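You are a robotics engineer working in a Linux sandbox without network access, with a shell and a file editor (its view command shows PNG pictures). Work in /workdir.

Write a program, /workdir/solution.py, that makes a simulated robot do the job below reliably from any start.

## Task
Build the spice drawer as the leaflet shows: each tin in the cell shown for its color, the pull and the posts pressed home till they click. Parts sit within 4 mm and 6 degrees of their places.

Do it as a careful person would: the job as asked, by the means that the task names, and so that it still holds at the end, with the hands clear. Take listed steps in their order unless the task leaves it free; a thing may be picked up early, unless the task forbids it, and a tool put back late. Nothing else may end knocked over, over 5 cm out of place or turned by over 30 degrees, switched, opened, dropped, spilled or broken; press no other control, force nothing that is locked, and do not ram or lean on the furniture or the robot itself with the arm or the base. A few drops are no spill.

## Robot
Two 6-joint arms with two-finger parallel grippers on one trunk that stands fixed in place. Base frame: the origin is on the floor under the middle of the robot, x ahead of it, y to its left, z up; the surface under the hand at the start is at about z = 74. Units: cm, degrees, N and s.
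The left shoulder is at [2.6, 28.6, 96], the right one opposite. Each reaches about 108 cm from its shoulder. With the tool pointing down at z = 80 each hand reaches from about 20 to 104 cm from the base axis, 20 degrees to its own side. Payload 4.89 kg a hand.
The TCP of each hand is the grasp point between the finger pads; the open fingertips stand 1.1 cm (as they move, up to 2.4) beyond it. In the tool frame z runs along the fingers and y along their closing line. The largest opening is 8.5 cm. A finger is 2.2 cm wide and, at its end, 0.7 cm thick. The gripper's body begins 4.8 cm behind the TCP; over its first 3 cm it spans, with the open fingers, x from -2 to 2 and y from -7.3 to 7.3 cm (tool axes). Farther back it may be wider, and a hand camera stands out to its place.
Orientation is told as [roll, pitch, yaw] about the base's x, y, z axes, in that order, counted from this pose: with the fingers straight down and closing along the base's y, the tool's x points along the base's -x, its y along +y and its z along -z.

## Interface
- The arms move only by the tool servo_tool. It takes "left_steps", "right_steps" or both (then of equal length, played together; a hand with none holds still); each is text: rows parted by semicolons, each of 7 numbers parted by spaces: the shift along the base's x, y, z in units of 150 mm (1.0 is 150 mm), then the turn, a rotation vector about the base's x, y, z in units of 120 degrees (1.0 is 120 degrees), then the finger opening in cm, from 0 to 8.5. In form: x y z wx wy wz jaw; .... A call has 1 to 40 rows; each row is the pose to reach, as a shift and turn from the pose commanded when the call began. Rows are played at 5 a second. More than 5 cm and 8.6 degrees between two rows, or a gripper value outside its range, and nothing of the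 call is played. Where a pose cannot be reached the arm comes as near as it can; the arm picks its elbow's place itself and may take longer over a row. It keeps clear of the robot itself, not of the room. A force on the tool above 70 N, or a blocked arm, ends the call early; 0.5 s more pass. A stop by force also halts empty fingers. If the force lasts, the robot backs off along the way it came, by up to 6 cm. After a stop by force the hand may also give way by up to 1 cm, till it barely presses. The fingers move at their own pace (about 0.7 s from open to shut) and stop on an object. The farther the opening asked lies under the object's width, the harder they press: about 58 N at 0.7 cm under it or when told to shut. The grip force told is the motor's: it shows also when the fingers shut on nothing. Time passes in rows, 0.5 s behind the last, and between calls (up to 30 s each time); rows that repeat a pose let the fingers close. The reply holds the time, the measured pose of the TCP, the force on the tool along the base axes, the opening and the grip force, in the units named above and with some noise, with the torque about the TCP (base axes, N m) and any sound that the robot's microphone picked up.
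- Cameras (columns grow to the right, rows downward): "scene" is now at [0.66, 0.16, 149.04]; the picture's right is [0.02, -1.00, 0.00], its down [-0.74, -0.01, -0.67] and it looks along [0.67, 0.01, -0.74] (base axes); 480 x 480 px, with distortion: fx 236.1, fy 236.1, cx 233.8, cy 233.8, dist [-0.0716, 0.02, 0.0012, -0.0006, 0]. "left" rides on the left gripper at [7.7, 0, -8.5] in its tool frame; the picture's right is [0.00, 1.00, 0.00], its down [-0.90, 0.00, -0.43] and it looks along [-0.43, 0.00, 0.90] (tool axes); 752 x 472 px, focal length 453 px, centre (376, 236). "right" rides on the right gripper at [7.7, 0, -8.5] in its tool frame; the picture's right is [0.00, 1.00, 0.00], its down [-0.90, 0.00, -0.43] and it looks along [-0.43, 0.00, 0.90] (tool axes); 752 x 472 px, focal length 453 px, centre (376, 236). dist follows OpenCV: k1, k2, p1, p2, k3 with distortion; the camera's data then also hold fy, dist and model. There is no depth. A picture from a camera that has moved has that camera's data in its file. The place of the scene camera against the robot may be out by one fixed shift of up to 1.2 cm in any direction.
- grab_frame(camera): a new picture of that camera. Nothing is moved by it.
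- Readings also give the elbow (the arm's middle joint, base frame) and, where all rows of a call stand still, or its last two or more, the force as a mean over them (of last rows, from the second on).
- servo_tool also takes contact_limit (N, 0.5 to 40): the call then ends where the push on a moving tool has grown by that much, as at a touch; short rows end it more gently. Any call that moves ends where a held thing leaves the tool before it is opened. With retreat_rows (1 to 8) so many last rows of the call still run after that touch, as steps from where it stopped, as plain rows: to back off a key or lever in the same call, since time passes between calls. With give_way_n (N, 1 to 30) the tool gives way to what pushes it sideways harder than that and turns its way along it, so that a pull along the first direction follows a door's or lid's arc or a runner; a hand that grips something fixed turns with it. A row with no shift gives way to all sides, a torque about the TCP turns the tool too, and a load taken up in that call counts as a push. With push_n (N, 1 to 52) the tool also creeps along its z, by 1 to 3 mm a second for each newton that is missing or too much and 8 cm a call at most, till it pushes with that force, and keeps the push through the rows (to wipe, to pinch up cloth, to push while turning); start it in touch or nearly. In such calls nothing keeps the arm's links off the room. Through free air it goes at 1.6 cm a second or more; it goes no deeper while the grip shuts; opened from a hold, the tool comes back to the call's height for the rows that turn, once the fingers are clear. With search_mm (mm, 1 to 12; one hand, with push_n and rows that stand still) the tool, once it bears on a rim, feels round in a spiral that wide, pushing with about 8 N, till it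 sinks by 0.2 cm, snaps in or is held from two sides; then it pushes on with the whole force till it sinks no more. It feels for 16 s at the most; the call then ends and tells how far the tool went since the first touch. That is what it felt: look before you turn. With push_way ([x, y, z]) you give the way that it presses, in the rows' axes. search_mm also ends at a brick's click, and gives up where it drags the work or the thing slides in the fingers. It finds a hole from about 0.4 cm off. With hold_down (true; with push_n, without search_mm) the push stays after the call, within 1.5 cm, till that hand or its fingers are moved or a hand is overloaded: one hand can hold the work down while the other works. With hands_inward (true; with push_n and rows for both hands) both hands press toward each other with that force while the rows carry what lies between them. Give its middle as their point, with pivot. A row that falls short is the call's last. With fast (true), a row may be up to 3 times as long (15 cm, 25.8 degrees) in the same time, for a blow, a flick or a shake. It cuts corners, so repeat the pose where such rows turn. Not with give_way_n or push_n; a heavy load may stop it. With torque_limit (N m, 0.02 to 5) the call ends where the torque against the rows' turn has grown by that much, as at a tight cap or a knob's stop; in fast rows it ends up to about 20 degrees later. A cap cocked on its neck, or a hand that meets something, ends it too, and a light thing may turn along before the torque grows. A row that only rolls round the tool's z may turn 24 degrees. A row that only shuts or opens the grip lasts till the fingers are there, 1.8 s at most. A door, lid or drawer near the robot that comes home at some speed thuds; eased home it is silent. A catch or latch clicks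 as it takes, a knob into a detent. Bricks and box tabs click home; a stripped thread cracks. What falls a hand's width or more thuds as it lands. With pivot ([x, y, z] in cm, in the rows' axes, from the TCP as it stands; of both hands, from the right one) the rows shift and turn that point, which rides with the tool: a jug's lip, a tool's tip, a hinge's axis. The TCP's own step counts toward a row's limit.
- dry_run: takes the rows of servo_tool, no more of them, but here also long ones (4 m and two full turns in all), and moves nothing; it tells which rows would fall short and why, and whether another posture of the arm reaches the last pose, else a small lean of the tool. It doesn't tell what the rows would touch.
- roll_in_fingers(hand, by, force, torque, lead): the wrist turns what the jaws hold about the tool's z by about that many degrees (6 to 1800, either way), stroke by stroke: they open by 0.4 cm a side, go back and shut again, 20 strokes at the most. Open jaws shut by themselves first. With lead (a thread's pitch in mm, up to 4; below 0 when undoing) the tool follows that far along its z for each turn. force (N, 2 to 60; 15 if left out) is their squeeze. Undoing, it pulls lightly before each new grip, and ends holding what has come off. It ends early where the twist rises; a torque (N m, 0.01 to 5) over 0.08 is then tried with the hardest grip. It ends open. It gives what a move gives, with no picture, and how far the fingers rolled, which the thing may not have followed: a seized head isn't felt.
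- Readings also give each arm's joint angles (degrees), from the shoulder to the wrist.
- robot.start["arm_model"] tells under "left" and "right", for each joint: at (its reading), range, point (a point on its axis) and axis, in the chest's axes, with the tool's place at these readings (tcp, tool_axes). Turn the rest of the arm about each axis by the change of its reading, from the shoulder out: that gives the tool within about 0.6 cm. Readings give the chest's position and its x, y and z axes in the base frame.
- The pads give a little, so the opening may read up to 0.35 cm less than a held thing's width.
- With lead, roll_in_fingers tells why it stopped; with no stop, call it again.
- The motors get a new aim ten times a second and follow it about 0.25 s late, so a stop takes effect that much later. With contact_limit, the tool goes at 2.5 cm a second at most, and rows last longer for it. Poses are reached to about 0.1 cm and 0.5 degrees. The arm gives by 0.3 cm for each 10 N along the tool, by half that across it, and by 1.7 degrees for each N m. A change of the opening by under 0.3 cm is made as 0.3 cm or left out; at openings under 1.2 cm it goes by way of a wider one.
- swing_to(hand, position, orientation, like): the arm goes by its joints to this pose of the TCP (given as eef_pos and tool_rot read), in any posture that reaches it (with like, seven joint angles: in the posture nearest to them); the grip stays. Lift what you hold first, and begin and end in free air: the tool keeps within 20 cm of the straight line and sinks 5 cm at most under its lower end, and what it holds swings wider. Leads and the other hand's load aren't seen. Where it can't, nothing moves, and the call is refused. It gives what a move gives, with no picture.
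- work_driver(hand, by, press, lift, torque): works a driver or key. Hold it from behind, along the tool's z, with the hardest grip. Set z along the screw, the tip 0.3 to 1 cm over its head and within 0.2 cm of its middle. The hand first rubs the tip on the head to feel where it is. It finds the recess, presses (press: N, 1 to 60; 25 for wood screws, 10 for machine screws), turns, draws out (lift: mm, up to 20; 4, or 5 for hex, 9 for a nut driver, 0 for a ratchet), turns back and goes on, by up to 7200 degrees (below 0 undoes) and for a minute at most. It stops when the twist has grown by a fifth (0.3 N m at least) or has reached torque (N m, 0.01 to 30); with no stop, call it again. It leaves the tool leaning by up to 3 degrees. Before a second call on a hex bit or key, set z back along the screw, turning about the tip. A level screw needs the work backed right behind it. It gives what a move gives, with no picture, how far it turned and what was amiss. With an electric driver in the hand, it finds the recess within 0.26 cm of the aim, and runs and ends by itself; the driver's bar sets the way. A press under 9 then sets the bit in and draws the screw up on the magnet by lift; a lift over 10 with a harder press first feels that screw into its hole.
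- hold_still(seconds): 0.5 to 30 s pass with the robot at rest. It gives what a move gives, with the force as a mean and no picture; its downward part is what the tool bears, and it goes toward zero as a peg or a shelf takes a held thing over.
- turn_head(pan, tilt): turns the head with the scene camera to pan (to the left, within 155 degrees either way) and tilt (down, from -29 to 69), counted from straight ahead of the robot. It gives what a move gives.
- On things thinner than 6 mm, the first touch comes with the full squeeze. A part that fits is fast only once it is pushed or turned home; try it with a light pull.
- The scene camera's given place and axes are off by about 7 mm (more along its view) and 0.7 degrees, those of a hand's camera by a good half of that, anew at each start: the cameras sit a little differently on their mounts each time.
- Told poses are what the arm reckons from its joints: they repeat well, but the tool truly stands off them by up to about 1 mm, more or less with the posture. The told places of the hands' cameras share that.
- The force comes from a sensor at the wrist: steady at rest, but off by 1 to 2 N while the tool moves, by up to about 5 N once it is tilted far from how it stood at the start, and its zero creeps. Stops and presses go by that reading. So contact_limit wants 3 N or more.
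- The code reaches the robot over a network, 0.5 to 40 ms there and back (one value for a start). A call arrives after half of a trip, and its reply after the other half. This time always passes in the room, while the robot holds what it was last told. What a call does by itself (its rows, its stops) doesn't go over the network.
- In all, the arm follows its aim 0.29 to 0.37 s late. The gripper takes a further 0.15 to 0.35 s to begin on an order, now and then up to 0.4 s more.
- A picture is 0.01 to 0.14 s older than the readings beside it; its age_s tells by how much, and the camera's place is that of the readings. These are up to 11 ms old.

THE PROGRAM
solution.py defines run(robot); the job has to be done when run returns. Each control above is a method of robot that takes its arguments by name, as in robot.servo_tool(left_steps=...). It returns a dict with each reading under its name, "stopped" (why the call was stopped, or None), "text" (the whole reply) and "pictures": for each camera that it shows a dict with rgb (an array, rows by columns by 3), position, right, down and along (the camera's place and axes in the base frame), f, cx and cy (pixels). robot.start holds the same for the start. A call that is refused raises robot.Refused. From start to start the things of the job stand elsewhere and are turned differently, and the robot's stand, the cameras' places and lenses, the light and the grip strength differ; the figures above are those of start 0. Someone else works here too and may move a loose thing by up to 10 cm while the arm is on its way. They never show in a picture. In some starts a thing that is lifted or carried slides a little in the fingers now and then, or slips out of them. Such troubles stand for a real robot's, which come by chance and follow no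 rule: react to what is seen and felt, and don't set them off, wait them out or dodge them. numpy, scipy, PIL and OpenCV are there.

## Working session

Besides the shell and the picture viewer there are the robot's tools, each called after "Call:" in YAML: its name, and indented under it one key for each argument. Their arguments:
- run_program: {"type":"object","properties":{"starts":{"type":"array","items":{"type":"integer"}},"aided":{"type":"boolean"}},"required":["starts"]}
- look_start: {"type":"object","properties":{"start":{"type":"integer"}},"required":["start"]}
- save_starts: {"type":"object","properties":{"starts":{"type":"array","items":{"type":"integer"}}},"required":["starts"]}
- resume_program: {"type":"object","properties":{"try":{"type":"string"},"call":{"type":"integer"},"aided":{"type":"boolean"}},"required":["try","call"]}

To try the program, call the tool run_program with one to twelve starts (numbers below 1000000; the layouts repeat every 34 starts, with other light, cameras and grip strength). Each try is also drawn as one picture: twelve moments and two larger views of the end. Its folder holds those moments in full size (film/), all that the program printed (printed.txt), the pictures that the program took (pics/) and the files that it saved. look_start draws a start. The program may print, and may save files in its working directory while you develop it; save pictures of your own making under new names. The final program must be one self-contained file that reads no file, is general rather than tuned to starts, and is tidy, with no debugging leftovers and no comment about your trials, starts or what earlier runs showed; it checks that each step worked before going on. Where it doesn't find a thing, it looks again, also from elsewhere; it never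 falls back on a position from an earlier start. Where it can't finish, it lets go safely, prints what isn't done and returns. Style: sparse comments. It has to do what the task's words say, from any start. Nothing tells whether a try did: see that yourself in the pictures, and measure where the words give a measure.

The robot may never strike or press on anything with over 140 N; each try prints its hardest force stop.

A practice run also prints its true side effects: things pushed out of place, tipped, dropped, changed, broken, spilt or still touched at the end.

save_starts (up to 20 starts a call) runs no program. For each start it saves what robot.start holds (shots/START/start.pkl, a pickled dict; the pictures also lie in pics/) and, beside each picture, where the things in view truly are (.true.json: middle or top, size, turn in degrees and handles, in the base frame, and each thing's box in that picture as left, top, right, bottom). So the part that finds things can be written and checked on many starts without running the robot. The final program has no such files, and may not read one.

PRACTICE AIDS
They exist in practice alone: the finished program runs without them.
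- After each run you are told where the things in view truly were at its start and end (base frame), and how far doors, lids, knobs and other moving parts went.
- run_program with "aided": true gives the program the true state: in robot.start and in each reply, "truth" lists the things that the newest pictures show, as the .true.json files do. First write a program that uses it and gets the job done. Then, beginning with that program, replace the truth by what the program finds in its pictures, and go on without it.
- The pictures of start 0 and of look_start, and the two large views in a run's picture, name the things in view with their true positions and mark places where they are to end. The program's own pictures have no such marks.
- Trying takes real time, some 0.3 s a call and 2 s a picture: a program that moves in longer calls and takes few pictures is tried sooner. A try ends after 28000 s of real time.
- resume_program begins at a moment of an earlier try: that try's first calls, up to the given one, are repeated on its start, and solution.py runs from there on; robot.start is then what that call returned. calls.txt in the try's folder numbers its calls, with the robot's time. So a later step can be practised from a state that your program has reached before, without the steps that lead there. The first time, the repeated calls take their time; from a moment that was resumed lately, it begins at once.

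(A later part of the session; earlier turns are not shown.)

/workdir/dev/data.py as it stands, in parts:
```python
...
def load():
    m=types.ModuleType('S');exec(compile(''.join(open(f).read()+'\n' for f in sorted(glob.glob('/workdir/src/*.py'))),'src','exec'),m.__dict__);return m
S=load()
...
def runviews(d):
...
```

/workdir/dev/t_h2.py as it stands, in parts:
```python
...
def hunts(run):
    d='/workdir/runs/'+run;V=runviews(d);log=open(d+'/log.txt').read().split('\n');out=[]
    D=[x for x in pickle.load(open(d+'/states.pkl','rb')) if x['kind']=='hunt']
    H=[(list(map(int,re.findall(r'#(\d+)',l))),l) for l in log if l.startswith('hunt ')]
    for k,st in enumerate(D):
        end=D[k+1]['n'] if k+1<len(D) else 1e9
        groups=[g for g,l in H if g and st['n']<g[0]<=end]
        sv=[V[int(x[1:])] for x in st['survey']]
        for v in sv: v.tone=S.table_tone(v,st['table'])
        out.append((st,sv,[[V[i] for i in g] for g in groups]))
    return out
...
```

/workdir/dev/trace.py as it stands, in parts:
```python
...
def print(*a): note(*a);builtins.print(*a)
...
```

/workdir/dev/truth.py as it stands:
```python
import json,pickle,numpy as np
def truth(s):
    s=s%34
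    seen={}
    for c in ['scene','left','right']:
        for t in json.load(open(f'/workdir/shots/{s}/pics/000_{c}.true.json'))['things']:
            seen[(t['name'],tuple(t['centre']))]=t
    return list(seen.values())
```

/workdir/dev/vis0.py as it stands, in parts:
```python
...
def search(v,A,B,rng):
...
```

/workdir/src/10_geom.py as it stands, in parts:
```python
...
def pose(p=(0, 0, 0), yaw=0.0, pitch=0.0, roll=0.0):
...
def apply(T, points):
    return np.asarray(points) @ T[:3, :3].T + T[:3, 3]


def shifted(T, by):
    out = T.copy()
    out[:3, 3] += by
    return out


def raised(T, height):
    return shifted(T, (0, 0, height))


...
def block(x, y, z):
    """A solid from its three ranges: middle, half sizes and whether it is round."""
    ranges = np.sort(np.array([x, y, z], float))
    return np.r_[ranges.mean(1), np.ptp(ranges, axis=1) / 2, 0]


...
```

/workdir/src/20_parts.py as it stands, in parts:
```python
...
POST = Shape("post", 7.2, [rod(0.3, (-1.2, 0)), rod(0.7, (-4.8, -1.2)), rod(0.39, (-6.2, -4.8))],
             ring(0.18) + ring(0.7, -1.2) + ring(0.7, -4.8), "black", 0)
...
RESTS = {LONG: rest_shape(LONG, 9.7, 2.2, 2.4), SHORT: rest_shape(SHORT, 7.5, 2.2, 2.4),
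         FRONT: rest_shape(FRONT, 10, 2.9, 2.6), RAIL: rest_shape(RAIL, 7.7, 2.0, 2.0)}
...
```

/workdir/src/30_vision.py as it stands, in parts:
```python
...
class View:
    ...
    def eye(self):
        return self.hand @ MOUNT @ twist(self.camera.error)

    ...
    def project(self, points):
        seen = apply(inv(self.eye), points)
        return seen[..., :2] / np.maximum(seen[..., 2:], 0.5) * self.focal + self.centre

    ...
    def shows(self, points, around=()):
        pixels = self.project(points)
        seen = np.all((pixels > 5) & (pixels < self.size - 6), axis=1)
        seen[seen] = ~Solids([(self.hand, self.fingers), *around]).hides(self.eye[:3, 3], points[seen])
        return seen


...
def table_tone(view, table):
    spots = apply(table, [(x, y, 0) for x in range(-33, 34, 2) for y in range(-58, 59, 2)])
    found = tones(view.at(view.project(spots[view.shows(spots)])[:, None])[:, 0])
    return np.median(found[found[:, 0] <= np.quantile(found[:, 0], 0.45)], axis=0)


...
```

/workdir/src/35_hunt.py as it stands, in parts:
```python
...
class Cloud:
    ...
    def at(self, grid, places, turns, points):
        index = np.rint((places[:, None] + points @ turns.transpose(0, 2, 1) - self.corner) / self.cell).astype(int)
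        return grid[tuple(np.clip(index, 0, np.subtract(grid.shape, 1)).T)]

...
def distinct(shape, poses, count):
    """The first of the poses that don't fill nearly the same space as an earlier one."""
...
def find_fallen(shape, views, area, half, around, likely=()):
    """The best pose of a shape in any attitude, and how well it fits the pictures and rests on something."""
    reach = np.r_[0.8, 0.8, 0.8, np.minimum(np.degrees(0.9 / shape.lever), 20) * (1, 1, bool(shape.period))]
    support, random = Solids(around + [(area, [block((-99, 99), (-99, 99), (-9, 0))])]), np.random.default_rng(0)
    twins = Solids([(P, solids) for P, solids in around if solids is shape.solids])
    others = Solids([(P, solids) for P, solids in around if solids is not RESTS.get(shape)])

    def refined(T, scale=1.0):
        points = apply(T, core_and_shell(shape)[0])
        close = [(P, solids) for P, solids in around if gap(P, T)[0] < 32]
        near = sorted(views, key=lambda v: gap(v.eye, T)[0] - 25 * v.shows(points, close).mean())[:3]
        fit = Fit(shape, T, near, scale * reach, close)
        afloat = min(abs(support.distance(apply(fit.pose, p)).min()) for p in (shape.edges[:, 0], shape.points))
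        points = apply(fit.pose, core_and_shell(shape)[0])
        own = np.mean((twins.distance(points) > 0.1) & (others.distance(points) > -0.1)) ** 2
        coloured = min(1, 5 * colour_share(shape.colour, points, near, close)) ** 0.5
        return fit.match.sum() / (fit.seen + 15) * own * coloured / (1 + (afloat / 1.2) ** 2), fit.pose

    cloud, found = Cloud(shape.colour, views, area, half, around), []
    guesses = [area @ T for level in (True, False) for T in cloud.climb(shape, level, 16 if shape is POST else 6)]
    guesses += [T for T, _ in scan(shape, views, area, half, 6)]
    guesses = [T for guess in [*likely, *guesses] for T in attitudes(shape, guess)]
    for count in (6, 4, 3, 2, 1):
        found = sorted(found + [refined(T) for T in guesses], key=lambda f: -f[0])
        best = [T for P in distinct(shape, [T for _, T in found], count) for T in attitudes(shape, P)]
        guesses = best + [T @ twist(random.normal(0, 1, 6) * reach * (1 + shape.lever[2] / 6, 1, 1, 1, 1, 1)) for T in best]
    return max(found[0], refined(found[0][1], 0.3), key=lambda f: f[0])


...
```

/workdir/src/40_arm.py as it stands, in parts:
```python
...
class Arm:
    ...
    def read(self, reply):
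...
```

```bash
cd /workdir; cat dev/t_hunt.py; cat dev/fake.py; for d in runs/03[1-4]*; do echo $d $(ls $d/pics 2>/dev/null | wc -l) $(grep -c "hunt post" $d/log.txt); done; cat src/10_geom.py | sed -n 1,154p
```

```text
from data import *
import time
names={s.name:s for s in [S.BOX,S.POST_RACK,*S.STOCK]}
rows=[]
want=sys.argv[1].split(',');starts=list(map(int,sys.argv[2:])) or (0,2,3,4,8,17)
for n in starts:
    d='/workdir/runs/018_start%d'%n;V=runviews(d);groups,spots,things,table=pickle.load(open(d+'/drops.pkl','rb'))
    around=[(T,s) for _,T,s,r in things]+[(T,r) for _,T,s,r in things if r]
    around.append((pickle.load(open(d+'/bench.pkl','rb'))[1]@S.pose(pitch=30),[S.block((-0.7,6),(-22,22),(0,30.5))]))
    sv=[V[int(x[1:])] for x in groups['survey']]
    for v in sv: v.tone=S.table_tone(v,table)
    ims=[]
    for k,(name,p,home) in enumerate(spots):
        if not any(w in name for w in want) or (name=='post' and spots[k-1][0]=='post'): continue
        sh=names[name];t0=time.time()
        views=sv+[V[int(x[1:])] for x in groups[k]]
        F=S.find_fallen(sh,views,S.pose((*p[:2],74),S.angles(table)[0]),(20,20) if 'long' not in name else (26,26),around)
        q,T=F
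        print(n,name,'%.0fs'%(time.time()-t0),'mid',S.apply(T,(sh.low+sh.high)/2).round(1),'z',T[:3,2].round(2),'%.2f'%q,flush=True)
        P=S.apply(T,S.core_and_shell(sh)[0])
        for v in sorted(views,key=lambda v:S.gap(v.eye,T)[0]-40*v.shows(P,around).mean())[:2]:
            im=overlay(v,[(sh,T)],around,sc=2);px=v.project(P).mean(0);h=int(np.clip(np.ptp(v.project(P),axis=0).max()*1.3,110,420))
            c=((v.size-px)*2);im=cv2.getRectSubPix(im,(2*h,2*h),tuple(map(float,c)));im=cv2.resize(im,(300,300),interpolation=cv2.INTER_AREA)
            cv2.putText(im,'%d %s'%(n,name),(5,15),0,.5,(0,255,255),1);ims.append(im)
    rows+=ims
while len(rows)%6: rows.append(rows[0]*0)
cv2.imwrite('../tmp/%s.png'%os.environ.get('O','v'),np.vstack([np.hstack(rows[i:i+6]) for i in range(0,len(rows),6)]))
import sys,pickle,numpy as np
sys.path.insert(0,'/workdir');sys.path.insert(0,'/workdir/dev')
from truth import truth
import solution as S
from scipy.spatial.transform import Rotation
class Fake:
    def __init__(s,n):
        s.start=pickle.load(open(f'/workdir/shots/{n}/start.pkl','rb'));s.start['truth']=truth(n);s.r=dict(s.start);s.t=0
    def servo_tool(s,**k):
        for h in ('left','right'):
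            if h+'_steps' in k:
                rows=[np.array(r.split(),float) for r in k[h+'_steps'].split(';')];v=rows[-1];s.t+=.2*len(rows)+.5
                ro,pi,ya=s.r[h+'_tool_rot'];T=S.tool(s.r[h+'_eef_pos'],ya,pi,ro)
                T[:3,3]+=v[:3]*15;T[:3,:3]=Rotation.from_rotvec(v[3:6]*120,degrees=True).as_matrix()@T[:3,:3]
                s.r[h+'_eef_pos']=T[:3,3];s.r[h+'_tool_rot']=S.angles(T@S.DOWN)[::-1];s.r['text']='t: %.1f'%s.t
        return s.r
    def grab_frame(s,camera): return s.start
if __name__=='__main__':
    import os;os.chdir('/workdir/tmp')
    for n in map(int,sys.argv[1:]): print('=====',n);S.run(Fake(n))
runs/031_start170 0 0
runs/031_start171 0 0
runs/031_start172 0 0
runs/031_start173 0 0
runs/031_start174 0 0
runs/031_start175 0 0
runs/031_start176 0 0
runs/031_start177 0 5
runs/031_start178 0 0
runs/031_start179 0 0
runs/031_start189 0 0
runs/031_start223 0 0
runs/032_start171 0 2
runs/032_start173 0 10
runs/032_start175 0 3
runs/032_start176 0 2
runs/033_start171 234 14
runs/033_start175 244 10
runs/033_start176 142 9
runs/034_start170 728 17
runs/034_start172 254 5
runs/034_start173 444 17
runs/034_start174 288 1
runs/034_start175 276 3
runs/034_start178 316 5
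"""Builds the spice drawer: dividers, front, pull, tins, posts and rails, in the leaflet's order.

Units are cm, degrees and N. Poses are 4 x 4 matrices in the base frame. A part's frame lies in the
middle of its top face, with x along its length.
"""
import contextlib
import copy
import itertools
from functools import lru_cache

import cv2
import numpy as np
from scipy.optimize import linear_sum_assignment
from scipy.sparse.csgraph import dijkstra
from scipy.spatial.distance import cdist
from scipy.spatial.transform import Rotation

TABLE_Z = 74.0
DOWN = np.diag([-1.0, 1.0, -1.0, 1.0])


class Trouble(Exception):
    """A step did not work."""


def pose(p=(0, 0, 0), yaw=0.0, pitch=0.0, roll=0.0):
    a, b, c = np.radians([yaw, pitch, roll])
    ca, sa, cb, sb, cc, sc = np.cos(a), np.sin(a), np.cos(b), np.sin(b), np.cos(c), np.sin(c)
    return np.array([[ca * cb, ca * sb * sc - sa * cc, ca * sb * cc + sa * sc, p[0]],
                     [sa * cb, sa * sb * sc + ca * cc, sa * sb * cc - ca * sc, p[1]],
                     [-sb, cb * sc, cb * cc, p[2]],
                     [0, 0, 0, 1.0]])


def angles(T):
    """Yaw, pitch and roll of a pose."""
    return np.degrees([np.arctan2(T[1, 0], T[0, 0]), np.arcsin(np.clip(-T[2, 0], -1, 1)),
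                       np.arctan2(T[2, 1], T[2, 2])])


def tool(p, yaw=0.0, pitch=0.0, roll=0.0):
    return pose(p, yaw, pitch, roll) @ DOWN


def inv(T):
    out = np.eye(4)
    out[:3, :3] = T[:3, :3].T
    out[:3, 3] = -T[:3, 3] @ T[:3, :3]
    return out


def apply(T, points):
    return np.asarray(points) @ T[:3, :3].T + T[:3, 3]


def shifted(T, by):
    out = T.copy()
    out[:3, 3] += by
    return out


def raised(T, height):
    return shifted(T, (0, 0, height))


def backed(T, by):
    """A tool pose moved as nearly upward as the plane of the pads allows."""
    way = np.array([0, 0, 1]) - T[2, 1] * T[:3, 1]
    return shifted(T, by * way / np.linalg.norm(way))


def twist(v):
    """The pose for a shift v[:3] and a rotation vector v[3:6]."""
    out = np.eye(4)
    out[:3, :3] = cv2.Rodrigues(np.radians(np.asarray(v[3:6], float)))[0]
    out[:3, 3] = v[:3]
    return out


def untwist(T):
    return np.r_[T[:3, 3], np.degrees(cv2.Rodrigues(T[:3, :3])[0][:, 0])]


def blend(A, B, k):
    return B if k == 1 else A @ twist(k * untwist(inv(A) @ B))


def gap(A, B):
    """Distance and angle between two poses."""
    cosine = (np.sum(A[:3, :3] * B[:3, :3]) - 1) / 2
    return np.linalg.norm(A[:3, 3] - B[:3, 3]), np.degrees(np.arccos(np.clip(cosine, -1, 1)))


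def resampled(points, step):
    """Evenly spaced points along a line through the given ones."""
    along = np.r_[0, np.cumsum(np.linalg.norm(np.diff(points, axis=0), axis=1))]
    places = np.linspace(0, along[-1], int(along[-1] / step) + 3)
    return np.transpose([np.interp(places, along, values) for values in points.T])


def wrap(angle, period=360.0):
    return (angle + period / 2) % period - period / 2


def block(x, y, z):
    """A solid from its three ranges: middle, half sizes and whether it is round."""
    ranges = np.sort(np.array([x, y, z], float))
    return np.r_[ranges.mean(1), np.ptp(ranges, axis=1) / 2, 0]


def rod(radius, z, at=(0, 0)):
    return np.r_[at, np.mean(z), radius, radius, abs(z[1] - z[0]) / 2, 1]


class Solids:
    """Blocks and upright rods, each set with its own pose."""

    def __init__(self, placed):
        rows = np.array([s for _, solids in placed for s in solids]).reshape(-1, 7)
        self.frames = np.array([F for T, solids in placed for F in [inv(T)] * len(solids)]).reshape(-1, 4, 4)
        self.frames[:, :3, 3] -= rows[:, :3]
        self.half, self.round = rows[:, 3:6], rows[:, 6] > 0

    def local(self, points):
        return points @ self.frames[:, :3, :3].transpose(0, 2, 1) + self.frames[:, None, :3, 3]

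    def distance(self, points):
        q = np.abs(self.local(points))
        q[self.round, :, 0] = np.hypot(q[self.round, :, 0], q[self.round, :, 1])
        q[self.round, :, 1] = 0
        q -= self.half[:, None]
        x, y, z = q[..., 0], q[..., 1], q[..., 2]
        outside = np.sqrt(np.maximum(x, 0) ** 2 + np.maximum(y, 0) ** 2 + np.maximum(z, 0) ** 2)
        return (outside + np.minimum(np.maximum(np.maximum(x, y), z), 0)).min(0, initial=np.inf)

    def from_above(self, points):
        """How far the points lie beside each upright solid, and the height of its top."""
        q, half = np.abs(self.local(points))[..., :2], self.half[:, None, :2]
        beside = np.where(self.round[:, None], np.linalg.norm(q, axis=2) - half[..., 0], (q - half).max(2))
        return beside, self.half[:, 2:] - self.frames[:, 2, 3:]

    def hides(self, eye, points, shrink=0.03):
        """Which of the points can't be seen from the eye."""
        origin = self.local(eye[None])
        ray = self.local(points) - origin
        ray[np.abs(ray) < 1e-9] = 1e-9
        half = self.half[:, None] - shrink
        ends = np.stack([(-half - origin) / ray, (half - origin) / ray])
        enter, leave = ends.min(0), ends.max(0)
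        o, r = origin[self.round, :, :2], ray[self.round, :, :2]
        a, b, c = (r * r).sum(2), (o * r).sum(2), (o * o).sum(2) - half[self.round, :, 0] ** 2
        root = np.sqrt(np.maximum(b * b - a * c, 0))
        enter[self.round, :, 0], leave[self.round, :, 0] = (-b - root) / a, (-b + root) / a
        return (np.maximum(enter.max(2), 0) < np.minimum(leave.min(2), 1)).any(0)
```

```bash
cd /workdir; for s in 033_start171 033_start175 033_start176; do echo == $s; grep -E "DROP post|hunt post|found post|TROUBLE.*post|FAILED|pressed on" runs/$s/log.txt | cut -c1-130 | head -22; done; tail -30 runs/034_start173/printed.txt | cut -c1-200 | head -20; sed -n 1,200p src/40_arm.py
```

```text
== 033_start171
hunt post ['#62', '#64', '#67'] q 0.57 off 0.1 [ 83.31 -31.04  78.22] [ 0. -0.  1.]
found post [ 83.31 -31.04  78.2 ] [-155.42    0.      0.  ]
hunt post ['#107', '#109', '#111'] q 0.53 off 38.8 [ 81.94 -22.73  78.2 ] [ 0.   -0.01  1.  ]
hunt post ['#113', '#115', '#117'] q 0.33 off 17.6 [ 90.18 -38.31  76.58] [ 0.24 -0.96  0.13]
hunt post ['#137', '#139', '#141'] q 0.33 off 23.4 [122.61   0.6   75.45] [-0.02  0.94  0.35]
hunt post ['#137', '#139', '#141'] q 0.40 off 46.9 [ 81.93 -22.73  78.19] [ 0.   -0.01  1.  ]
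hunt post ['#165', '#167', '#169'] q 0.39 off 0.2 [ 89.59 -39.81  75.66] [ 1.   -0.06  0.01]
found post [ 89.59 -39.81  75.66] [-72.31  90.     0.  ]
TROUBLE the fingers missed the post
hunt post ['#196', '#198', '#200'] q 0.36 off 2.3 [ 89.88 -37.57  75.22] [ 1.   -0.02 -0.07]
hunt post ['#202', '#204', '#206'] q 0.33 off 1.6 [ 89.38 -39.11  76.55] [-0.13  0.98  0.18]
hunt post ['#225', '#227', '#229'] q 0.70 off 0.0 [54.66  4.79 77.22] [0. 0. 1.]
found post [54.66  4.79 77.  ] [-37.02   0.    -0.  ]
hunt post ['#277', '#279', '#281'] q 0.59 off 26.1 [ 81.28 -18.61  78.27] [ 0.01 -0.01  1.  ]
hunt post ['#283', '#285', '#287'] q 0.37 off 21.0 [ 90.3  -37.58  74.87] [ 0.99  0.   -0.16]
hunt post ['#307', '#309', '#311'] q 0.32 off 9.9 [123.34 -12.85  74.57] [ 0.    1.   -0.03]
hunt post ['#307', '#309', '#311'] q 0.37 off 42.5 [ 81.24 -18.59  77.91] [0.01 0.01 1.  ]
hunt post ['#337', '#339', '#341'] q 0.37 off 54.3 [ 81.24 -18.59  77.91] [0.01 0.01 1.  ]
== 033_start175
hunt post ['#59', '#61', '#63'] q 0.53 off 0.1 [ 76.23 -32.46  78.33] [ 0.   -0.01  1.  ]
found post [ 76.23 -32.46  78.2 ] [-157.14    0.     -0.  ]
hunt post ['#106', '#108', '#110'] q 0.72 off 3.4 [55.74  6.88 74.81] [ 0.04  1.   -0.  ]
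found post [55.74  6.88 74.7 ] [-97.83  90.   180.  ]
TROUBLE the post could not change hands
hunt post ['#145', '#147', '#149'] q 0.63 off 0.3 [55.58  6.66 74.69] [ 0.65 -0.76 -0.01]
found post [55.58  6.66 74.7 ] [-98.05  90.   180.  ]
TROUBLE the post could not change hands
hunt post ['#186', '#188', '#190'] q 0.58 off 0.8 [56.39  6.69 74.67] [-1.   -0.   -0.01]
found post [56.39  6.69 74.7 ] [ -98.08   90.   -180.  ]
TROUBLE the fingers missed the post
hunt post ['#218', '#220', '#222'] q 0.58 off 0.0 [56.4   6.7  74.68] [ 0.17  0.99 -0.01]
found post [56.4  6.7 74.7] [ -98.18   90.   -180.  ]
TROUBLE the fingers missed the post
hunt post ['#250', '#252', '#254'] q 0.56 off 0.0 [56.38  6.73 74.68] [ 0.75  0.66 -0.02]
found post [56.38  6.73 74.7 ] [ -98.05   90.   -180.  ]
TROUBLE the fingers missed the post
hunt post ['#282', '#284', '#286'] q 0.55 off 0.0 [56.37  6.71 74.69] [-0.11  0.99 -0.02]
found post [56.37  6.71 74.7 ] [-98.05  90.   180.  ]
TROUBLE the fingers missed the post
hunt post ['#314', '#316', '#318'] q 0.56 off 0.0 [56.38  6.7  74.66] [ 0.68  0.73 -0.  ]
found post [56.38  6.7  74.7 ] [ -98.12   90.   -180.  ]
== 033_start176
hunt post ['#58', '#60', '#62'] q 0.41 off 0.1 [ 94.26 -28.06  78.07] [ 0.01 -0.    1.  ]
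hunt post ['#64', '#66', '#68'] q 0.44 off 0.0 [ 94.25 -28.07  78.13] [-0.02 -0.01  1.  ]
hunt post ['#70', '#72', '#74'] q 0.42 off 0.0 [ 94.23 -28.06  78.14] [-0.01 -0.02  1.  ]
found post [ 94.25 -28.07  78.2 ] [167.81   0.    -0.  ]
hunt post ['#116', '#118', '#120'] q 0.62 off 0.0 [53.98  4.34 77.12] [0. 0. 1.]
found post [53.98  4.34 77.  ] [-40.52   0.    -0.  ]
hunt post ['#167', '#169', '#171'] q 0.47 off 38.9 [ 94.47 -23.63  78.31] [ 0.09 -0.44  0.89]
hunt post ['#173', '#175', '#177'] q 0.36 off 18.7 [ 85.36 -40.01  74.91] [ 0.01 -0.99  0.15]
hunt post ['#197', '#199', '#201'] q 0.35 off 0.8 [ 85.38 -40.27  74.72] [0.99 0.01 0.11]
hunt post ['#203', '#205', '#207'] q 0.40 off 19.0 [ 94.45 -23.63  78.32] [ 0.1  -0.44  0.89]
hunt post ['#209', '#211', '#213'] q 0.30 off 16.3 [ 85.29 -37.12  74.74] [ 0.01 -0.99 -0.17]
found post [ 85.38 -40.27  74.7 ] [-1.29 89.99 -0.  ]
The spice drawer is built.
# ---------------------------------------------------------------- arms

UPPER_ARM, FOREARM, SHOULDER_OUT, WRIST_OUT, WRIST_LINK, HAND_LENGTH = 42.5, 39.2, 13.8, 13.4, 10.0, 24.2
WIDE = 8.5


def fingertip(jaw):
    """How far the fingertips stand beyond the TCP at this opening."""
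    return 2.4 - 5.7 * (1 - np.sqrt(1 - ((jaw / 2 - 0.6) / 5.7) ** 2))


@lru_cache(maxsize=None)
def hand_spheres(jaw):
    """Spheres (x, y, z, radius) that fill the gripper, in the tool frame."""
    tip, half = fingertip(jaw), jaw / 2
    out = []
    for s in (1, -1):
        out += [(x, s * (half + 0.35), tip - z, 0.35) for x in (-0.75, -0.25, 0.25, 0.75)
                for z in (0.35, 0.9, 1.5, 2.2, 3.0)]
        out += [(0, s * (half + 0.8), tip - z, 0.7) for z in (1.3, 2.0, 2.7)]
        out += [(x, s * (half + y), tip - z, 0.8) for x in (-0.6, 0.6)
                for y, z in ((1.0, 4.0), (2.1, 4.2), (3.1, 4.7))]
        knuckle, root = np.array([half + 3.0, tip - 4.8]), np.array([5.4, -7.5])
        for k in (0.25, 0.5, 0.75, 1.0):
            y, z = knuckle + k * (root - knuckle)
            out += [(0, s * y, z, 1.4), (0, s * (y - 2.4), z, 2.0)]
    out += [(0, 0, -z, 4.2) for z in (9.5, 12, 15, 18, 21, 24, 27)]
    out += [(8.2, 0, -9.3, 2.2), (5.5, 0, -10.5, 1.4), (-4.4, 0, -8.0, 1.8), (-4.4, 0, -10.0, 1.8)]
    return np.array(out)


def hand_at(T, jaw):
    hand = hand_spheres(jaw)
    return np.c_[apply(T, hand[:, :3]), hand[:, 3]]


def apart(a, b):
    """The room between two sets of spheres."""
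    return (cdist(a[:, :3], b[:, :3]) - a[:, 3:] - b[:, 3]).min(initial=np.inf)


class Arm:
    def __init__(self, robot, name):
        self.robot, self.name = robot, name
        self.side = 1 if name == "left" else -1
        self.base = np.add(robot.start["chest position"], robot.start["arm_model"][name]["point"][0])
        self.ranges = np.array(robot.start["arm_model"][name]["range"])[[0, 1, 3, 4, 5, 6]]
        self.camera = Camera(robot.start, name)
        self.jaw, self.clicks = WIDE, 0
        self.read(robot.start)

    def read(self, reply):
        roll, pitch, yaw = reply[self.name + "_tool_rot"]
        self.now = tool(reply[self.name + "_eef_pos"], yaw, pitch, roll)
        self.force = np.array(reply[self.name + "_contact_force"])
        self.torque = np.array(reply[self.name + "_wrist_torque"])
        self.width = reply[self.name + "_gripper_width"]
        self.stopped, self.text = reply["stopped"], reply["text"]
        self.clicks += any(line.startswith("heard") and ("snap" in line or "click" in line) for line in self.text.splitlines())

    def posture(self, T):
        """The arm at a tool pose: the play left to its limits (cm), the tool's unwrapped yaw and the links as spheres."""
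        along = T[:3, 2]
        wrist = T[:3, 3] - HAND_LENGTH * along - self.base
        radius = np.hypot(wrist[0], wrist[1])
        if radius < WRIST_OUT + 6:
            return None
        heading = np.arctan2(wrist[1], wrist[0]) + self.side * np.arcsin(WRIST_OUT / radius)
        ahead = np.array([np.cos(heading), np.sin(heading), 0])
        left = np.array([-ahead[1], ahead[0], 0])
        link = np.array([-along[2] * left[1], along[2] * left[0], along[0] * left[1] - along[1] * left[0]])
        if np.linalg.norm(link) < 0.3:
            return None
        link /= np.linalg.norm(link)
        end = wrist - WRIST_LINK * link
        stretch = np.hypot(end @ ahead, end[2])
        spare = UPPER_ARM + FOREARM - stretch
        if spare < 0.2 or stretch < 14:
            return None
        elbow = np.arccos((stretch ** 2 - UPPER_ARM ** 2 - FOREARM ** 2) / (2 * UPPER_ARM * FOREARM))
        lift = np.arctan2(end @ ahead, end[2]) - np.arctan2(FOREARM * np.sin(elbow), UPPER_ARM + FOREARM * np.cos(elbow))
        spin = np.arctan2(-T[:3, 1] @ link, -T[:3, 0] @ link)
        joints = np.degrees([-self.side * heading, lift, elbow, lift + elbow + np.arctan2(link[2], link @ ahead),
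                             np.arccos(self.side * along @ left), spin])
        spare = min(spare, 0.5 * np.minimum(joints - self.ranges[:, 0] - 1, self.ranges[:, 1] - 3 - joints).min())
        if spare < 0:
            return None
        yaw = angles(T @ DOWN)[0]
        yaw += 360 * round((np.degrees(heading + spin) - yaw) / 360)
        out = self.side * left
        bend = UPPER_ARM * (np.sin(lift) * ahead + np.array([0, 0, np.cos(lift)]))
        fore = end + (WRIST_OUT - 0.7) * out
        links = [(wrist, end - 2 * link, 4.3, 3), (end, fore + 1.7 * out, 4.3, 4), (fore, bend - 0.7 * out, 4.5, 8),
                 (bend + out, bend - (SHOULDER_OUT + 1) * out, 6, 3), (bend - SHOULDER_OUT * out, -SHOULDER_OUT * out, 6, 6)]
        spheres = [(*(self.base + a + (b - a) * k / n), r) for a, b, r, n in links for k in range(n + 1)]
        return spare, yaw, np.array(spheres)

    def spheres(self, T, jaw):
        posture = self.posture(T)
        return np.r_[hand_at(T, jaw), posture[2]] if posture else hand_at(T, jaw)

    def line(self, A, B, step=4.0, turn=7.0):
        """Poses from A to B that turn the way the wrist can."""
        ends = []
        for T in (A, B):
            euler, posture = angles(T @ DOWN), self.posture(T)
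            euler[0] = posture[1] if posture else np.nan
            ends.append(np.r_[T[:3, 3], euler])
        a, b = ends
        if np.isnan(a[3] + b[3]):
            a[3] = angles(A @ DOWN)[0]
            b[3] = a[3] + wrap(angles(B @ DOWN)[0] - a[3])
        d = b - a
        n = max(1, int(np.ceil(max(np.linalg.norm(d[:3]) / step, np.linalg.norm(d[3:]) / turn) - 1e-6)))
        return [tool((a + d * k / n)[:3], *(a + d * k / n)[3:]) for k in range(1, n + 1)]

    def row(self, T):
        turn = Rotation.from_matrix(T[:3, :3] @ self.now[:3, :3].T).as_rotvec(degrees=True)
        return np.r_[T[:3, 3] - self.now[:3, 3], turn]

    def play(self, poses, jaw=None, **options):
        """Plays the poses as rows, in as few calls as may be; tells whether the last one was reached without a stop."""
        self.jaw = self.jaw if jaw is None else jaw
        while poses:
            rows = np.array([self.row(T) for T in poses[:40]])
            steps = np.linalg.norm(np.diff(rows, axis=0, prepend=0).reshape(-1, 2, 3), axis=2)
            n = np.argmax(np.r_[np.any(steps > (4.9, 8.5), axis=1), True])
            if not n:
                poses = [blend(self.now, poses[0], 0.5)] + poses
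                continue
            text = "; ".join(" ".join("%.6f" % v for v in (*row[:3] / 15, *row[3:] / 120, self.jaw)) for row in rows[:n])
            try:
                self.read(self.robot.servo_tool(**{self.name + "_steps": text}, **options))
            except self.robot.Refused as refusal:
                raise Trouble("the %s arm refused a move (%s)" % (self.name, refusal))
            trace(self, poses[n - 1], options)  #dev
            distance, angle = gap(self.now, poses[n - 1])
            if self.stopped or distance > 0.6 or angle > 2.5:
                return False
            poses = poses[n:]
        return True

    def move(self, T, jaw=None, step=4.0, rest=0, **options):
        return self.play(self.line(self.now, T, step) + [T] * rest, jaw, **options)

    def grip(self, jaw):
        self.play([self.now] * 4, jaw)

    def look(self):
        view = View(self.robot.grab_frame(camera=self.name)["pictures"][self.name], self.camera, max(0.0, self.width))
        note_view(view)  #dev
        return view

    def nudge(self, *shifts):
        """Goes through these shifts from the pose last commanded; gives the force and torque at rest."""
        self.play([shifted(self.now, by) for by in shifts + shifts[-1:] * 2])
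        return np.r_[self.force, self.torque]

    def settle(self, goal):
        """Moves to the goal as nearly as the arm's steps of 0.1 cm and 0.5 degrees allow."""
        unit = np.repeat([0.1, 0.5], 3)
        for _ in range(3):
            wanted = np.r_[goal[:3, 3] - self.now[:3, 3], untwist(goal @ inv(self.now))[3:]]
            if np.all(np.abs(wanted) < 0.62 * unit):
                return
            turned = twist(np.rint(wanted / unit) * unit) @ shifted(self.now, -self.now[:3, 3])
            self.move(shifted(turned, self.now[:3, 3]), step=1, rest=1)

    def lower(self, z, limit, step=0.3):
        """Goes straight down to this height or to a touch; tells whether it got there."""
        end = raised(self.now, z - self.now[2, 3])
        return self.play(self.line(self.now, end, step), contact_limit=limit)

    def press(self, most, free, travel=0.5):
        """Pushes down in steps until a click, this force or the end of the travel, and comes up out of the push.

        Gives the height at which the tool then stands.
        """
        clicks, floor = self.clicks, self.now[2, 3] - travel
        for _ in range(9):
            push = self.force[2] - free[2]
            if self.clicks > clicks or push > most - 2 or self.now[2, 3] < floor:
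                break
            self.nudge(np.array([0, 0, -np.clip((most - push) / 25, 0.1, 0.45)]))
            note("  press", round(self.now[2, 3] - floor - travel, 2), self.force - free[:3], self.clicks - clicks)  #dev
        for _ in range(6):
            push = self.force[2] - free[2]
            if push < 4:
                break
            self.nudge(np.array([0, 0, max(0.1, push / 30)]))
        return self.now[2, 3]
```

```bash
cd /workdir/dev; cat > t_stand.py <<'E'
from data import *
import re,time
names={s.name:s for s in [S.BOX,S.POST_RACK,*S.STOCK]}
def cases(run,shape='post'):
    d='/workdir/runs/'+run;V=runviews(d);st=[s for s in pickle.load(open(d+'/states.pkl','rb')) if s['kind']=='hunt' and s['things'][s['part']][0]==shape]
    L=[([int(x) for x in re.findall(r'#(\d+)',l)],l) for l in open(d+'/log.txt') if l.startswith('hunt '+shape)]
    for k,s in enumerate(st):
        hi=st[k+1]['n'] if k+1<len(st) else 1e9
        att=[(ns,l) for ns,l in L if ns and s['n']<ns[0]<=hi]
        th=s['things'];p=s['part']
        around=[(t[1],names[t[0]].solids) for i,t in enumerate(th) if i!=p]+[(t[2],S.RESTS.get(names[t[0]],[])) for t in th]
        around.append((s['leaflet']@S.pose(pitch=30),[S.block((-0.7,5),(-22,22),(0,30.5))]))
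        sv=[V[int(x[1:])] for x in s['survey']]
        for v in sv: v.tone=S.table_tone(v,s['table'])
        yield dict(V=V,s=s,att=att,around=around,sv=sv,pose=th[p][1],home=th[p][2],table=S.raised(s['table'],74-s['table'][2,3]))
if __name__=='__main__':
    out=[]
    src=''.join(open(f).read()+'\n' for f in sorted(glob.glob('/workdir/src/*.py'))).replace("    return max(found[0], refined(found[0][1], 0.3), key=lambda f: f[0])","    return found")
    S2=types.ModuleType('S2');exec(compile(src,'s','exec'),S2.__dict__)
    for run in sys.argv[1:]:
        for k,c in enumerate(cases(run)):
            if k>2: break
            likely=[c['pose'],c['home']];views=[]
            for a,(ns,l) in enumerate(c['att'][:3]):
                t0=time.time();place=np.r_[S.apply(likely[0],S.POST.middle)[:2],74]
                views=[c['V'][n] for n in ns]+views[:3]
                ar=[(T,S2.POST.solids if so is S.POST.solids else so) for T,so in c['around']]
                F=S2.find_fallen(S2.POST,views+c['sv'],S.shifted(c['table'],place-c['table'][:3,3]),[20.35]*2,ar,likely)
                keep=S.distinct(S.POST,[T for _,T in F],10);F=[(q,T) for q,T in F if any(T is K for K in keep)]
                out.append((run,k,a,[v.number for v in views],F));print(run,k,a,'%.0fs'%(time.time()-t0),'%.2f'%F[0][0],S.apply(F[0][1],S.POST.middle),flush=True)
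                m=re.search(r'off \S+ \[\s*(\S+)\s+(\S+)\s+(\S+)\s*\]',l);likely=[S.pose([float(x) for x in m.groups()])@S.pose(-S.POST.middle)]+likely
    pickle.dump(out,open('/workdir/tmp/cands_%s.pkl'%sys.argv[1],'wb'))
E
(python3 t_stand.py 034_start170 034_start172 034_start174 034_start175 > ../tmp/a.txt 2>&1 &) ; python3 t_stand.py 034_start173 034_start178 033_start176 033_start171 2>&1 | tail -30; cat ../tmp/a.txt
```

```text
Still running in the background as job /tmp/bash_jobs.1000/883bd0e61f5b (pid 2446).
```

```bash
cat /tmp/bash_jobs.1000/883bd0e61f5b/stdout; cat /tmp/bash_jobs.1000/883bd0e61f5b/stderr | tail; nproc; uptime
```

```text
034_start173 0 0 62s 0.27 [ 72.165 -31.566  74.847]
034_start173 0 1 61s 0.22 [ 75.641 -41.08   75.764]
034_start173 0 2 66s 0.25 [ 71.903 -32.18   74.593]
034_start173 1 0 56s 0.41 [ 81.924 -24.005  77.963]
034_start173 1 1 60s 0.40 [ 81.923 -24.096  78.034]
034_start173 1 2 62s 0.41 [ 81.913 -24.067  78.027]
034_start173 2 0 51s 0.35 [ 76.999 -40.083  74.618]
034_start173 2 1 60s 0.27 [ 76.754 -40.154  74.639]
034_start173 2 2 62s 0.32 [ 76.545 -41.444  77.011]
034_start178 0 0 62s 0.29 [ 77.988 -33.576  74.603]
034_start178 0 1 60s 0.27 [ 79.045 -35.236  76.559]
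034_start178 0 2 61s 0.23 [ 81.107 -39.405  74.971]
033_start176 0 0 58s 0.41 [ 94.26  -28.061  77.963]
033_start176 0 1 60s 0.44 [ 94.25  -28.077  78.039]
033_start176 0 2 30s 0.43 [ 94.232 -28.058  78.034]
033_start176 1 0 28s 0.63 [53.985  4.35  77.04 ]
033_start176 2 0 25s 0.33 [51.566 12.852 76.111]
033_start176 2 1 28s 0.39 [ 85.495 -38.451  75.184]
033_start176 2 2 30s 0.35 [ 85.494 -38.454  75.125]
033_start171 0 0 24s 0.55 [ 83.309 -31.044  78.12 ]
033_start171 1 0 26s 0.64 [54.652  4.731 77.085]
033_start171 1 1 23s 0.40 [ 92.513 -40.527  74.625]
033_start171 1 2 17s 0.35 [ 88.676 -38.566  78.673]
033_start171 2 0 18s 0.35 [ 89.467 -39.072  76.617]
033_start171 2 1 22s 0.37 [ 92.567 -38.135  75.982]
033_start171 2 2 22s 0.38 [ 91.191 -38.606  75.928]
034_start170 0 0 65s 0.36 [ 82.362 -34.748  75.659]
034_start170 0 1 62s 0.32 [100.73  -18.115  78.297]
034_start170 0 2 64s 0.44 [ 82.251 -34.92   75.577]
034_start170 1 0 56s 0.49 [58.358 12.695 81.894]
034_start170 1 1 65s 0.48 [58.367 12.69  81.905]
034_start170 2 0 59s 0.51 [58.449 12.606 81.905]
034_start170 2 1 58s 0.50 [58.441 12.594 81.903]
034_start172 0 0 59s 0.27 [ 79.382 -36.563  76.384]
034_start172 0 1 62s 0.27 [ 82.198 -36.293  76.583]
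034_start172 0 2 65s 0.27 [ 83.116 -33.414  76.543]
034_start174 0 0 61s 0.60 [ 83.865 -32.28   79.496]
034_start175 0 0 56s 0.71 [ 67.832 -29.756  74.853]
034_start175 1 0 55s 0.67 [ 66.836 -28.353  74.869]
034_start175 2 0 50s 0.56 [ 86.844 -23.588  74.831]
2
 06:06:33 up  3:29,  0 users,  load average: 1.53, 2.42, 2.27
```

```bash
cd /workdir/dev; cat > t_stand2.py <<'E'
from t_stand import *
TRUE={('034_start173',0):(72.1,-31.8,74.7),('034_start173',2):(72.1,-31.8,74.7),('034_start178',0):(78,-33.55,74.7),('034_start172',0):(82.7,-34.8,74.7),('034_start170',0):(82.3,-34.9,75.55)}
axis=np.linspace(-5.9,-0.3,15)
def standout(T,views,around,out=1.35,q=.7):
    got=[]
    for v in views:
        pts=S.apply(T,np.c_[0*axis,0*axis,axis]);vis=v.shows(pts+(0,0,.3),around)
        if vis.sum()<5: continue
        sight=pts[7]-v.eye[:3,3];side=np.cross(T[:3,2],sight);side/=np.linalg.norm(side)+1e-9
        along=np.cross(sight,side);along/=np.linalg.norm(along);along*=np.sign(along@T[:3,2])
        lg=lambda P:np.log(v.at(np.clip(v.project(P),0,v.size-1)[:,None])[:,0].mean(-1)+4)
        core=np.r_[lg(pts[vis]),lg((pts+.4*side)[3:12][vis[3:12]]) if vis[3:12].any() else [],lg((pts-.4*side)[3:12][vis[3:12]]) if vis[3:12].any() else []]
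        ring=np.r_[pts+out*side,pts-out*side,[pts[-1]+1.2*along+k*side for k in (-.6,0,.6)]*2,[pts[0]-1.2*along+k*side for k in (-.6,0,.6)]*2]
        c=np.quantile(core,q)
        got.append((np.clip((lg(ring)-c)/.7,-.3,1).mean(),c-v.tone[2],vis.mean()))
    return np.array(got).reshape(-1,3)
if __name__=='__main__':
  C={}
  for f in ('034_start170','034_start173'):
    for run,k,a,ns,F in pickle.load(open('/workdir/tmp/cands_%s.pkl'%f,'rb')):
        if run not in C: C[run]=list(cases(run))
        c=C[run][k];views=[c['V'][int(n[1:])] for n in ns]
        print(run,k,a,TRUE.get((run,k)))
        rows=[]
        for q,T in F:
            g=standout(T,views,c['around']);m=S.apply(T,S.POST.middle)
            s=(g[:,0]*g[:,2]).sum()/(g[:,2].sum()+.5)
            rows.append((q,s,np.median(g[:,1]) if len(g) else 0,m,T[2,2]))
        show=[0]+[i for i in np.argsort([-r[1] for r in rows])[:2] if i]
        for i in show:
            r=rows[i];t=TRUE.get((run,k));print('     %d q %.2f s %.2f dark %.1f'%(i,*r[:3]),r[3].round(1),'%.2f'%r[4],'TRUE' if t and np.linalg.norm(r[3]-t)<1 else '')
E
python3 t_stand2.py
```

```text
034_start170 0 0 (82.3, -34.9, 75.55)
     0 q 0.36 s 0.59 dark -2.3 [ 82.4 -34.7  75.7] -0.49 TRUE
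     3 q 0.26 s 0.63 dark -2.3 [ 81.9 -34.8  76. ] 0.34 TRUE
034_start170 0 1 (82.3, -34.9, 75.55)
     0 q 0.32 s 0.00 dark 0.0 [100.7 -18.1  78.3] 0.97 
     1 q 0.32 s 0.62 dark -2.4 [ 82.3 -34.9  75.5] 0.50 TRUE
     3 q 0.24 s 0.59 dark -2.3 [ 81.9 -34.8  76.3] 0.14 TRUE
034_start170 0 2 (82.3, -34.9, 75.55)
     0 q 0.44 s 0.64 dark -2.2 [ 82.3 -34.9  75.6] 0.48 TRUE
     4 q 0.26 s 0.59 dark -2.2 [ 81.9 -34.8  76.5] 0.15 
034_start170 1 0 None
     0 q 0.49 s 0.78 dark -1.6 [58.4 12.7 81.9] 1.00 
     8 q 0.22 s 0.35 dark -0.9 [51.3 20.5 74.5] 0.07 
034_start170 1 1 None
     0 q 0.48 s 0.80 dark -1.6 [58.4 12.7 81.9] 1.00 
     1 q 0.24 s 0.75 dark -1.3 [58.7 12.9 81.7] 0.99 
034_start170 2 0 None
     0 q 0.51 s 0.75 dark -1.7 [58.4 12.6 81.9] 1.00 
     6 q 0.24 s 0.38 dark -0.4 [57.9 13.2 82. ] -0.90 
034_start170 2 1 None
     0 q 0.50 s 0.80 dark -1.6 [58.4 12.6 81.9] 1.00 
     2 q 0.27 s 0.26 dark -0.2 [58.4 12.  82.4] -0.88 
034_start172 0 0 (82.7, -34.8, 74.7)
     0 q 0.27 s 0.45 dark -1.1 [ 79.4 -36.6  76.4] -0.11 
     7 q 0.22 s 0.58 dark -1.4 [ 80.9 -36.9  76. ] -0.33 
     8 q 0.22 s 0.56 dark -1.2 [ 79.6 -37.3  74.9] 0.27 
034_start172 0 1 (82.7, -34.8, 74.7)
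     0 q 0.27 s 0.38 dark -1.3 [ 82.2 -36.3  76.6] 0.80 
     7 q 0.24 s 0.52 dark -1.4 [ 83.1 -34.3  75.7] 0.98 
     4 q 0.26 s 0.49 dark -1.4 [ 81.9 -36.5  77.5] 0.85 
034_start172 0 2 (82.7, -34.8, 74.7)
     0 q 0.27 s 0.53 dark -1.0 [ 83.1 -33.4  76.5] 0.94 
     5 q 0.24 s 0.58 dark -1.4 [ 83.3 -35.7  76.4] 0.59 
     2 q 0.25 s 0.55 dark -1.5 [ 83.4 -35.5  76.3] 0.76 
034_start174 0 0 None
     0 q 0.60 s 0.83 dark -1.8 [ 83.9 -32.3  79.5] 1.00 
     1 q 0.33 s 0.84 dark -1.7 [ 84.1 -32.3  79.8] 0.98 
034_start175 0 0 None
     0 q 0.71 s 0.82 dark -0.9 [ 67.8 -29.8  74.9] 0.01 
     1 q 0.38 s 0.82 dark -0.5 [ 67.7 -29.6  74.7] 0.24 
034_start175 1 0 None
     0 q 0.67 s 0.86 dark -0.8 [ 66.8 -28.4  74.9] 0.01 
     9 q 0.26 s 0.83 dark -0.2 [ 66.6 -28.4  74.5] 0.05 
034_start175 2 0 None
     0 q 0.56 s 0.86 dark -1.4 [ 86.8 -23.6  74.8] 0.02 
     1 q 0.32 s 0.86 dark -1.4 [ 86.7 -23.6  74.7] -0.36 
034_start173 0 0 (72.1, -31.8, 74.7)
     0 q 0.27 s 0.59 dark -1.3 [ 72.2 -31.6  74.8] -0.03 TRUE
     8 q 0.21 s 0.66 dark -1.6 [ 76.1 -40.5  76. ] 0.85 
     4 q 0.23 s 0.62 dark -1.3 [ 71.7 -32.5  75.1] 0.09 TRUE
034_start173 0 1 (72.1, -31.8, 74.7)
     0 q 0.22 s 0.70 dark -1.7 [ 75.6 -41.1  75.8] -0.61 
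     5 q 0.21 s 0.81 dark -1.6 [ 71.7 -31.9  74.1] 0.01 TRUE
034_start173 0 2 (72.1, -31.8, 74.7)
     0 q 0.25 s 0.91 dark -1.6 [ 71.9 -32.2  74.6] 0.06 TRUE
     2 q 0.23 s 0.81 dark -1.6 [ 71.9 -32.4  75.1] 0.08 TRUE
034_start173 1 0 None
     0 q 0.41 s 0.00 dark 0.0 [ 81.9 -24.   78. ] 1.00 
     7 q 0.24 s 0.78 dark -1.6 [ 72.1 -32.2  74.7] -0.04 
     3 q 0.28 s 0.67 dark -1.6 [ 75.7 -41.1  75.7] 0.72 
034_start173 1 1 None
     0 q 0.40 s 0.83 dark -1.8 [ 81.9 -24.1  78. ] 1.00 
     5 q 0.21 s 0.63 dark -1.3 [ 71.9 -31.7  75. ] -0.19 
034_start173 1 2 None
     0 q 0.41 s 0.89 dark -1.8 [ 81.9 -24.1  78. ] 1.00 
     3 q 0.23 s 0.73 dark -1.8 [ 75.6 -41.1  75.9] 0.75 
034_start173 2 0 (72.1, -31.8, 74.7)
     0 q 0.35 s 0.30 dark -1.4 [ 77.  -40.1  74.6] -0.11 
     6 q 0.24 s 0.68 dark -1.2 [ 75.4 -40.9  76.2] 0.70 
     3 q 0.28 s 0.66 dark -1.0 [ 76.2 -41.   75.8] -0.54 
034_start173 2 1 (72.1, -31.8, 74.7)
     0 q 0.27 s 0.50 dark -1.4 [ 76.8 -40.2  74.6] 0.18 
     4 q 0.23 s 0.75 dark -1.4 [ 72.3 -32.4  75.2] 0.16 TRUE
     9 q 0.21 s 0.61 dark -1.3 [ 72.  -31.6  74.4] 0.07 TRUE
034_start173 2 2 (72.1, -31.8, 74.7)
     0 q 0.32 s 0.39 dark -1.1 [ 76.5 -41.4  77. ] 0.03 
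     4 q 0.28 s 0.68 dark -1.4 [ 68.2 -44.2  76.4] 0.43 
     5 q 0.27 s 0.62 dark -1.5 [ 70.9 -44.1  76.8] 0.32 
034_start178 0 0 (78, -33.55, 74.7)
     0 q 0.29 s 0.46 dark -1.3 [ 78.  -33.6  74.6] 0.04 TRUE
     4 q 0.23 s 0.62 dark -1.3 [ 79.7 -38.8  76.7] -0.73 
     6 q 0.21 s 0.61 dark -1.4 [ 79.8 -35.   75.4] 0.95 
034_start178 0 1 (78, -33.55, 74.7)
     0 q 0.27 s 0.50 dark -1.1 [ 79.  -35.2  76.6] -0.54 
     8 q 0.21 s 0.68 dark -1.2 [ 81.  -39.7  75.2] 0.12 
     4 q 0.23 s 0.64 dark -1.2 [ 81.  -39.7  75.6] 0.33 
034_start178 0 2 (78, -33.55, 74.7)
     0 q 0.23 s 0.43 dark -1.1 [ 81.1 -39.4  75. ] 0.04 
     2 q 0.23 s 0.59 dark -1.3 [ 80.2 -39.2  77. ] 0.80 
     5 q 0.21 s 0.59 dark -1.3 [ 80.9 -39.   75.4] -0.12 
033_start176 0 0 None
     0 q 0.41 s 0.82 dark -2.1 [ 94.3 -28.1  78. ] 1.00 
     4 q 0.24 s 0.65 dark -1.6 [ 84.1 -38.5  76.7] 0.97 
033_start176 0 1 None
     0 q 0.44 s 0.90 dark -2.0 [ 94.3 -28.1  78. ] 1.00 
     8 q 0.21 s 0.71 dark -1.8 [ 84.2 -38.9  76.4] -0.87 
033_start176 0 2 None
     0 q 0.43 s 0.91 dark -2.0 [ 94.2 -28.1  78. ] 1.00 
     4 q 0.26 s 0.69 dark -1.8 [ 84.1 -38.9  75.8] 0.77 
033_start176 1 0 None
     0 q 0.63 s 0.86 dark -1.7 [54.   4.4 77. ] 1.00 
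     3 q 0.25 s 0.50 dark -0.7 [53.5  4.5 77.2] -0.97 
033_start176 2 0 None
     0 q 0.33 s 0.40 dark -0.5 [51.6 12.9 76.1] -0.71 
     6 q 0.25 s 0.43 dark -0.5 [51.5 12.  76.8] -0.75 
     5 q 0.25 s 0.42 dark -0.5 [51.3 12.2 75.9] -0.58 
033_start176 2 1 None
     0 q 0.39 s 0.19 dark -0.8 [ 85.5 -38.5  75.2] -0.13 
     1 q 0.37 s 0.71 dark -1.6 [ 85.2 -39.5  75.3] 0.11 
     3 q 0.33 s 0.68 dark -2.3 [ 84.  -38.8  76.9] -0.82 
033_start176 2 2 None
     0 q 0.35 s 0.33 dark -0.7 [ 85.5 -38.5  75.1] -0.13 
     1 q 0.31 s 0.62 dark -1.3 [ 84.1 -38.9  76. ] 0.70 
     3 q 0.29 s 0.57 dark -1.4 [ 85.3 -39.8  75.2] 0.30 
033_start171 0 0 None
     0 q 0.55 s 0.83 dark -1.6 [ 83.3 -31.   78.1] 1.00 
     9 q 0.24 s 0.64 dark -1.4 [ 89.6 -39.1  76.4] 0.67 
033_start171 1 0 None
     0 q 0.64 s 0.85 dark -1.4 [54.7  4.7 77.1] 1.00 
     2 q 0.28 s 0.59 dark -0.5 [54.4  4.4 77. ] -0.96 
033_start171 1 1 None
     0 q 0.40 s 0.54 dark -1.7 [ 92.5 -40.5  74.6] 0.07 
     5 q 0.27 s 0.66 dark -2.2 [ 91.6 -39.   75.7] 0.50 
     2 q 0.29 s 0.66 dark -2.6 [ 89.6 -39.3  76. ] 0.73 
033_start171 1 2 None
     0 q 0.35 s 0.00 dark -0.6 [ 88.7 -38.6  78.7] 0.97 
     2 q 0.31 s 0.61 dark -2.6 [ 89.5 -39.3  75.9] 0.67 
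     3 q 0.30 s 0.60 dark -1.9 [ 91.2 -39.9  75. ] -0.21 
033_start171 2 0 None
     0 q 0.35 s -0.16 dark 0.2 [ 89.5 -39.1  76.6] 0.18 
     6 q 0.30 s 0.00 dark 0.0 [ 91.5 -41.5  74.6] -0.15 
     8 q 0.27 s -0.12 dark 0.2 [ 89.7 -39.1  75.2] -0.11 
033_start171 2 1 None
     0 q 0.37 s -0.20 dark -0.0 [ 92.6 -38.1  76. ] 0.93 
     7 q 0.28 s 0.64 dark -1.7 [ 90.2 -42.1  75.9] 0.95 
     9 q 0.26 s -0.11 dark -0.0 [ 90.1 -40.2  77. ] -0.11 
033_start171 2 2 None
     0 q 0.38 s -0.17 dark -0.0 [ 91.2 -38.6  75.9] -0.01 
     8 q 0.23 s 0.39 dark -1.4 [ 98.4 -26.5  75. ] 0.11 
     1 q 0.37 s 0.21 dark -0.4 [ 90.1 -37.6  75.1] 0.18 
```

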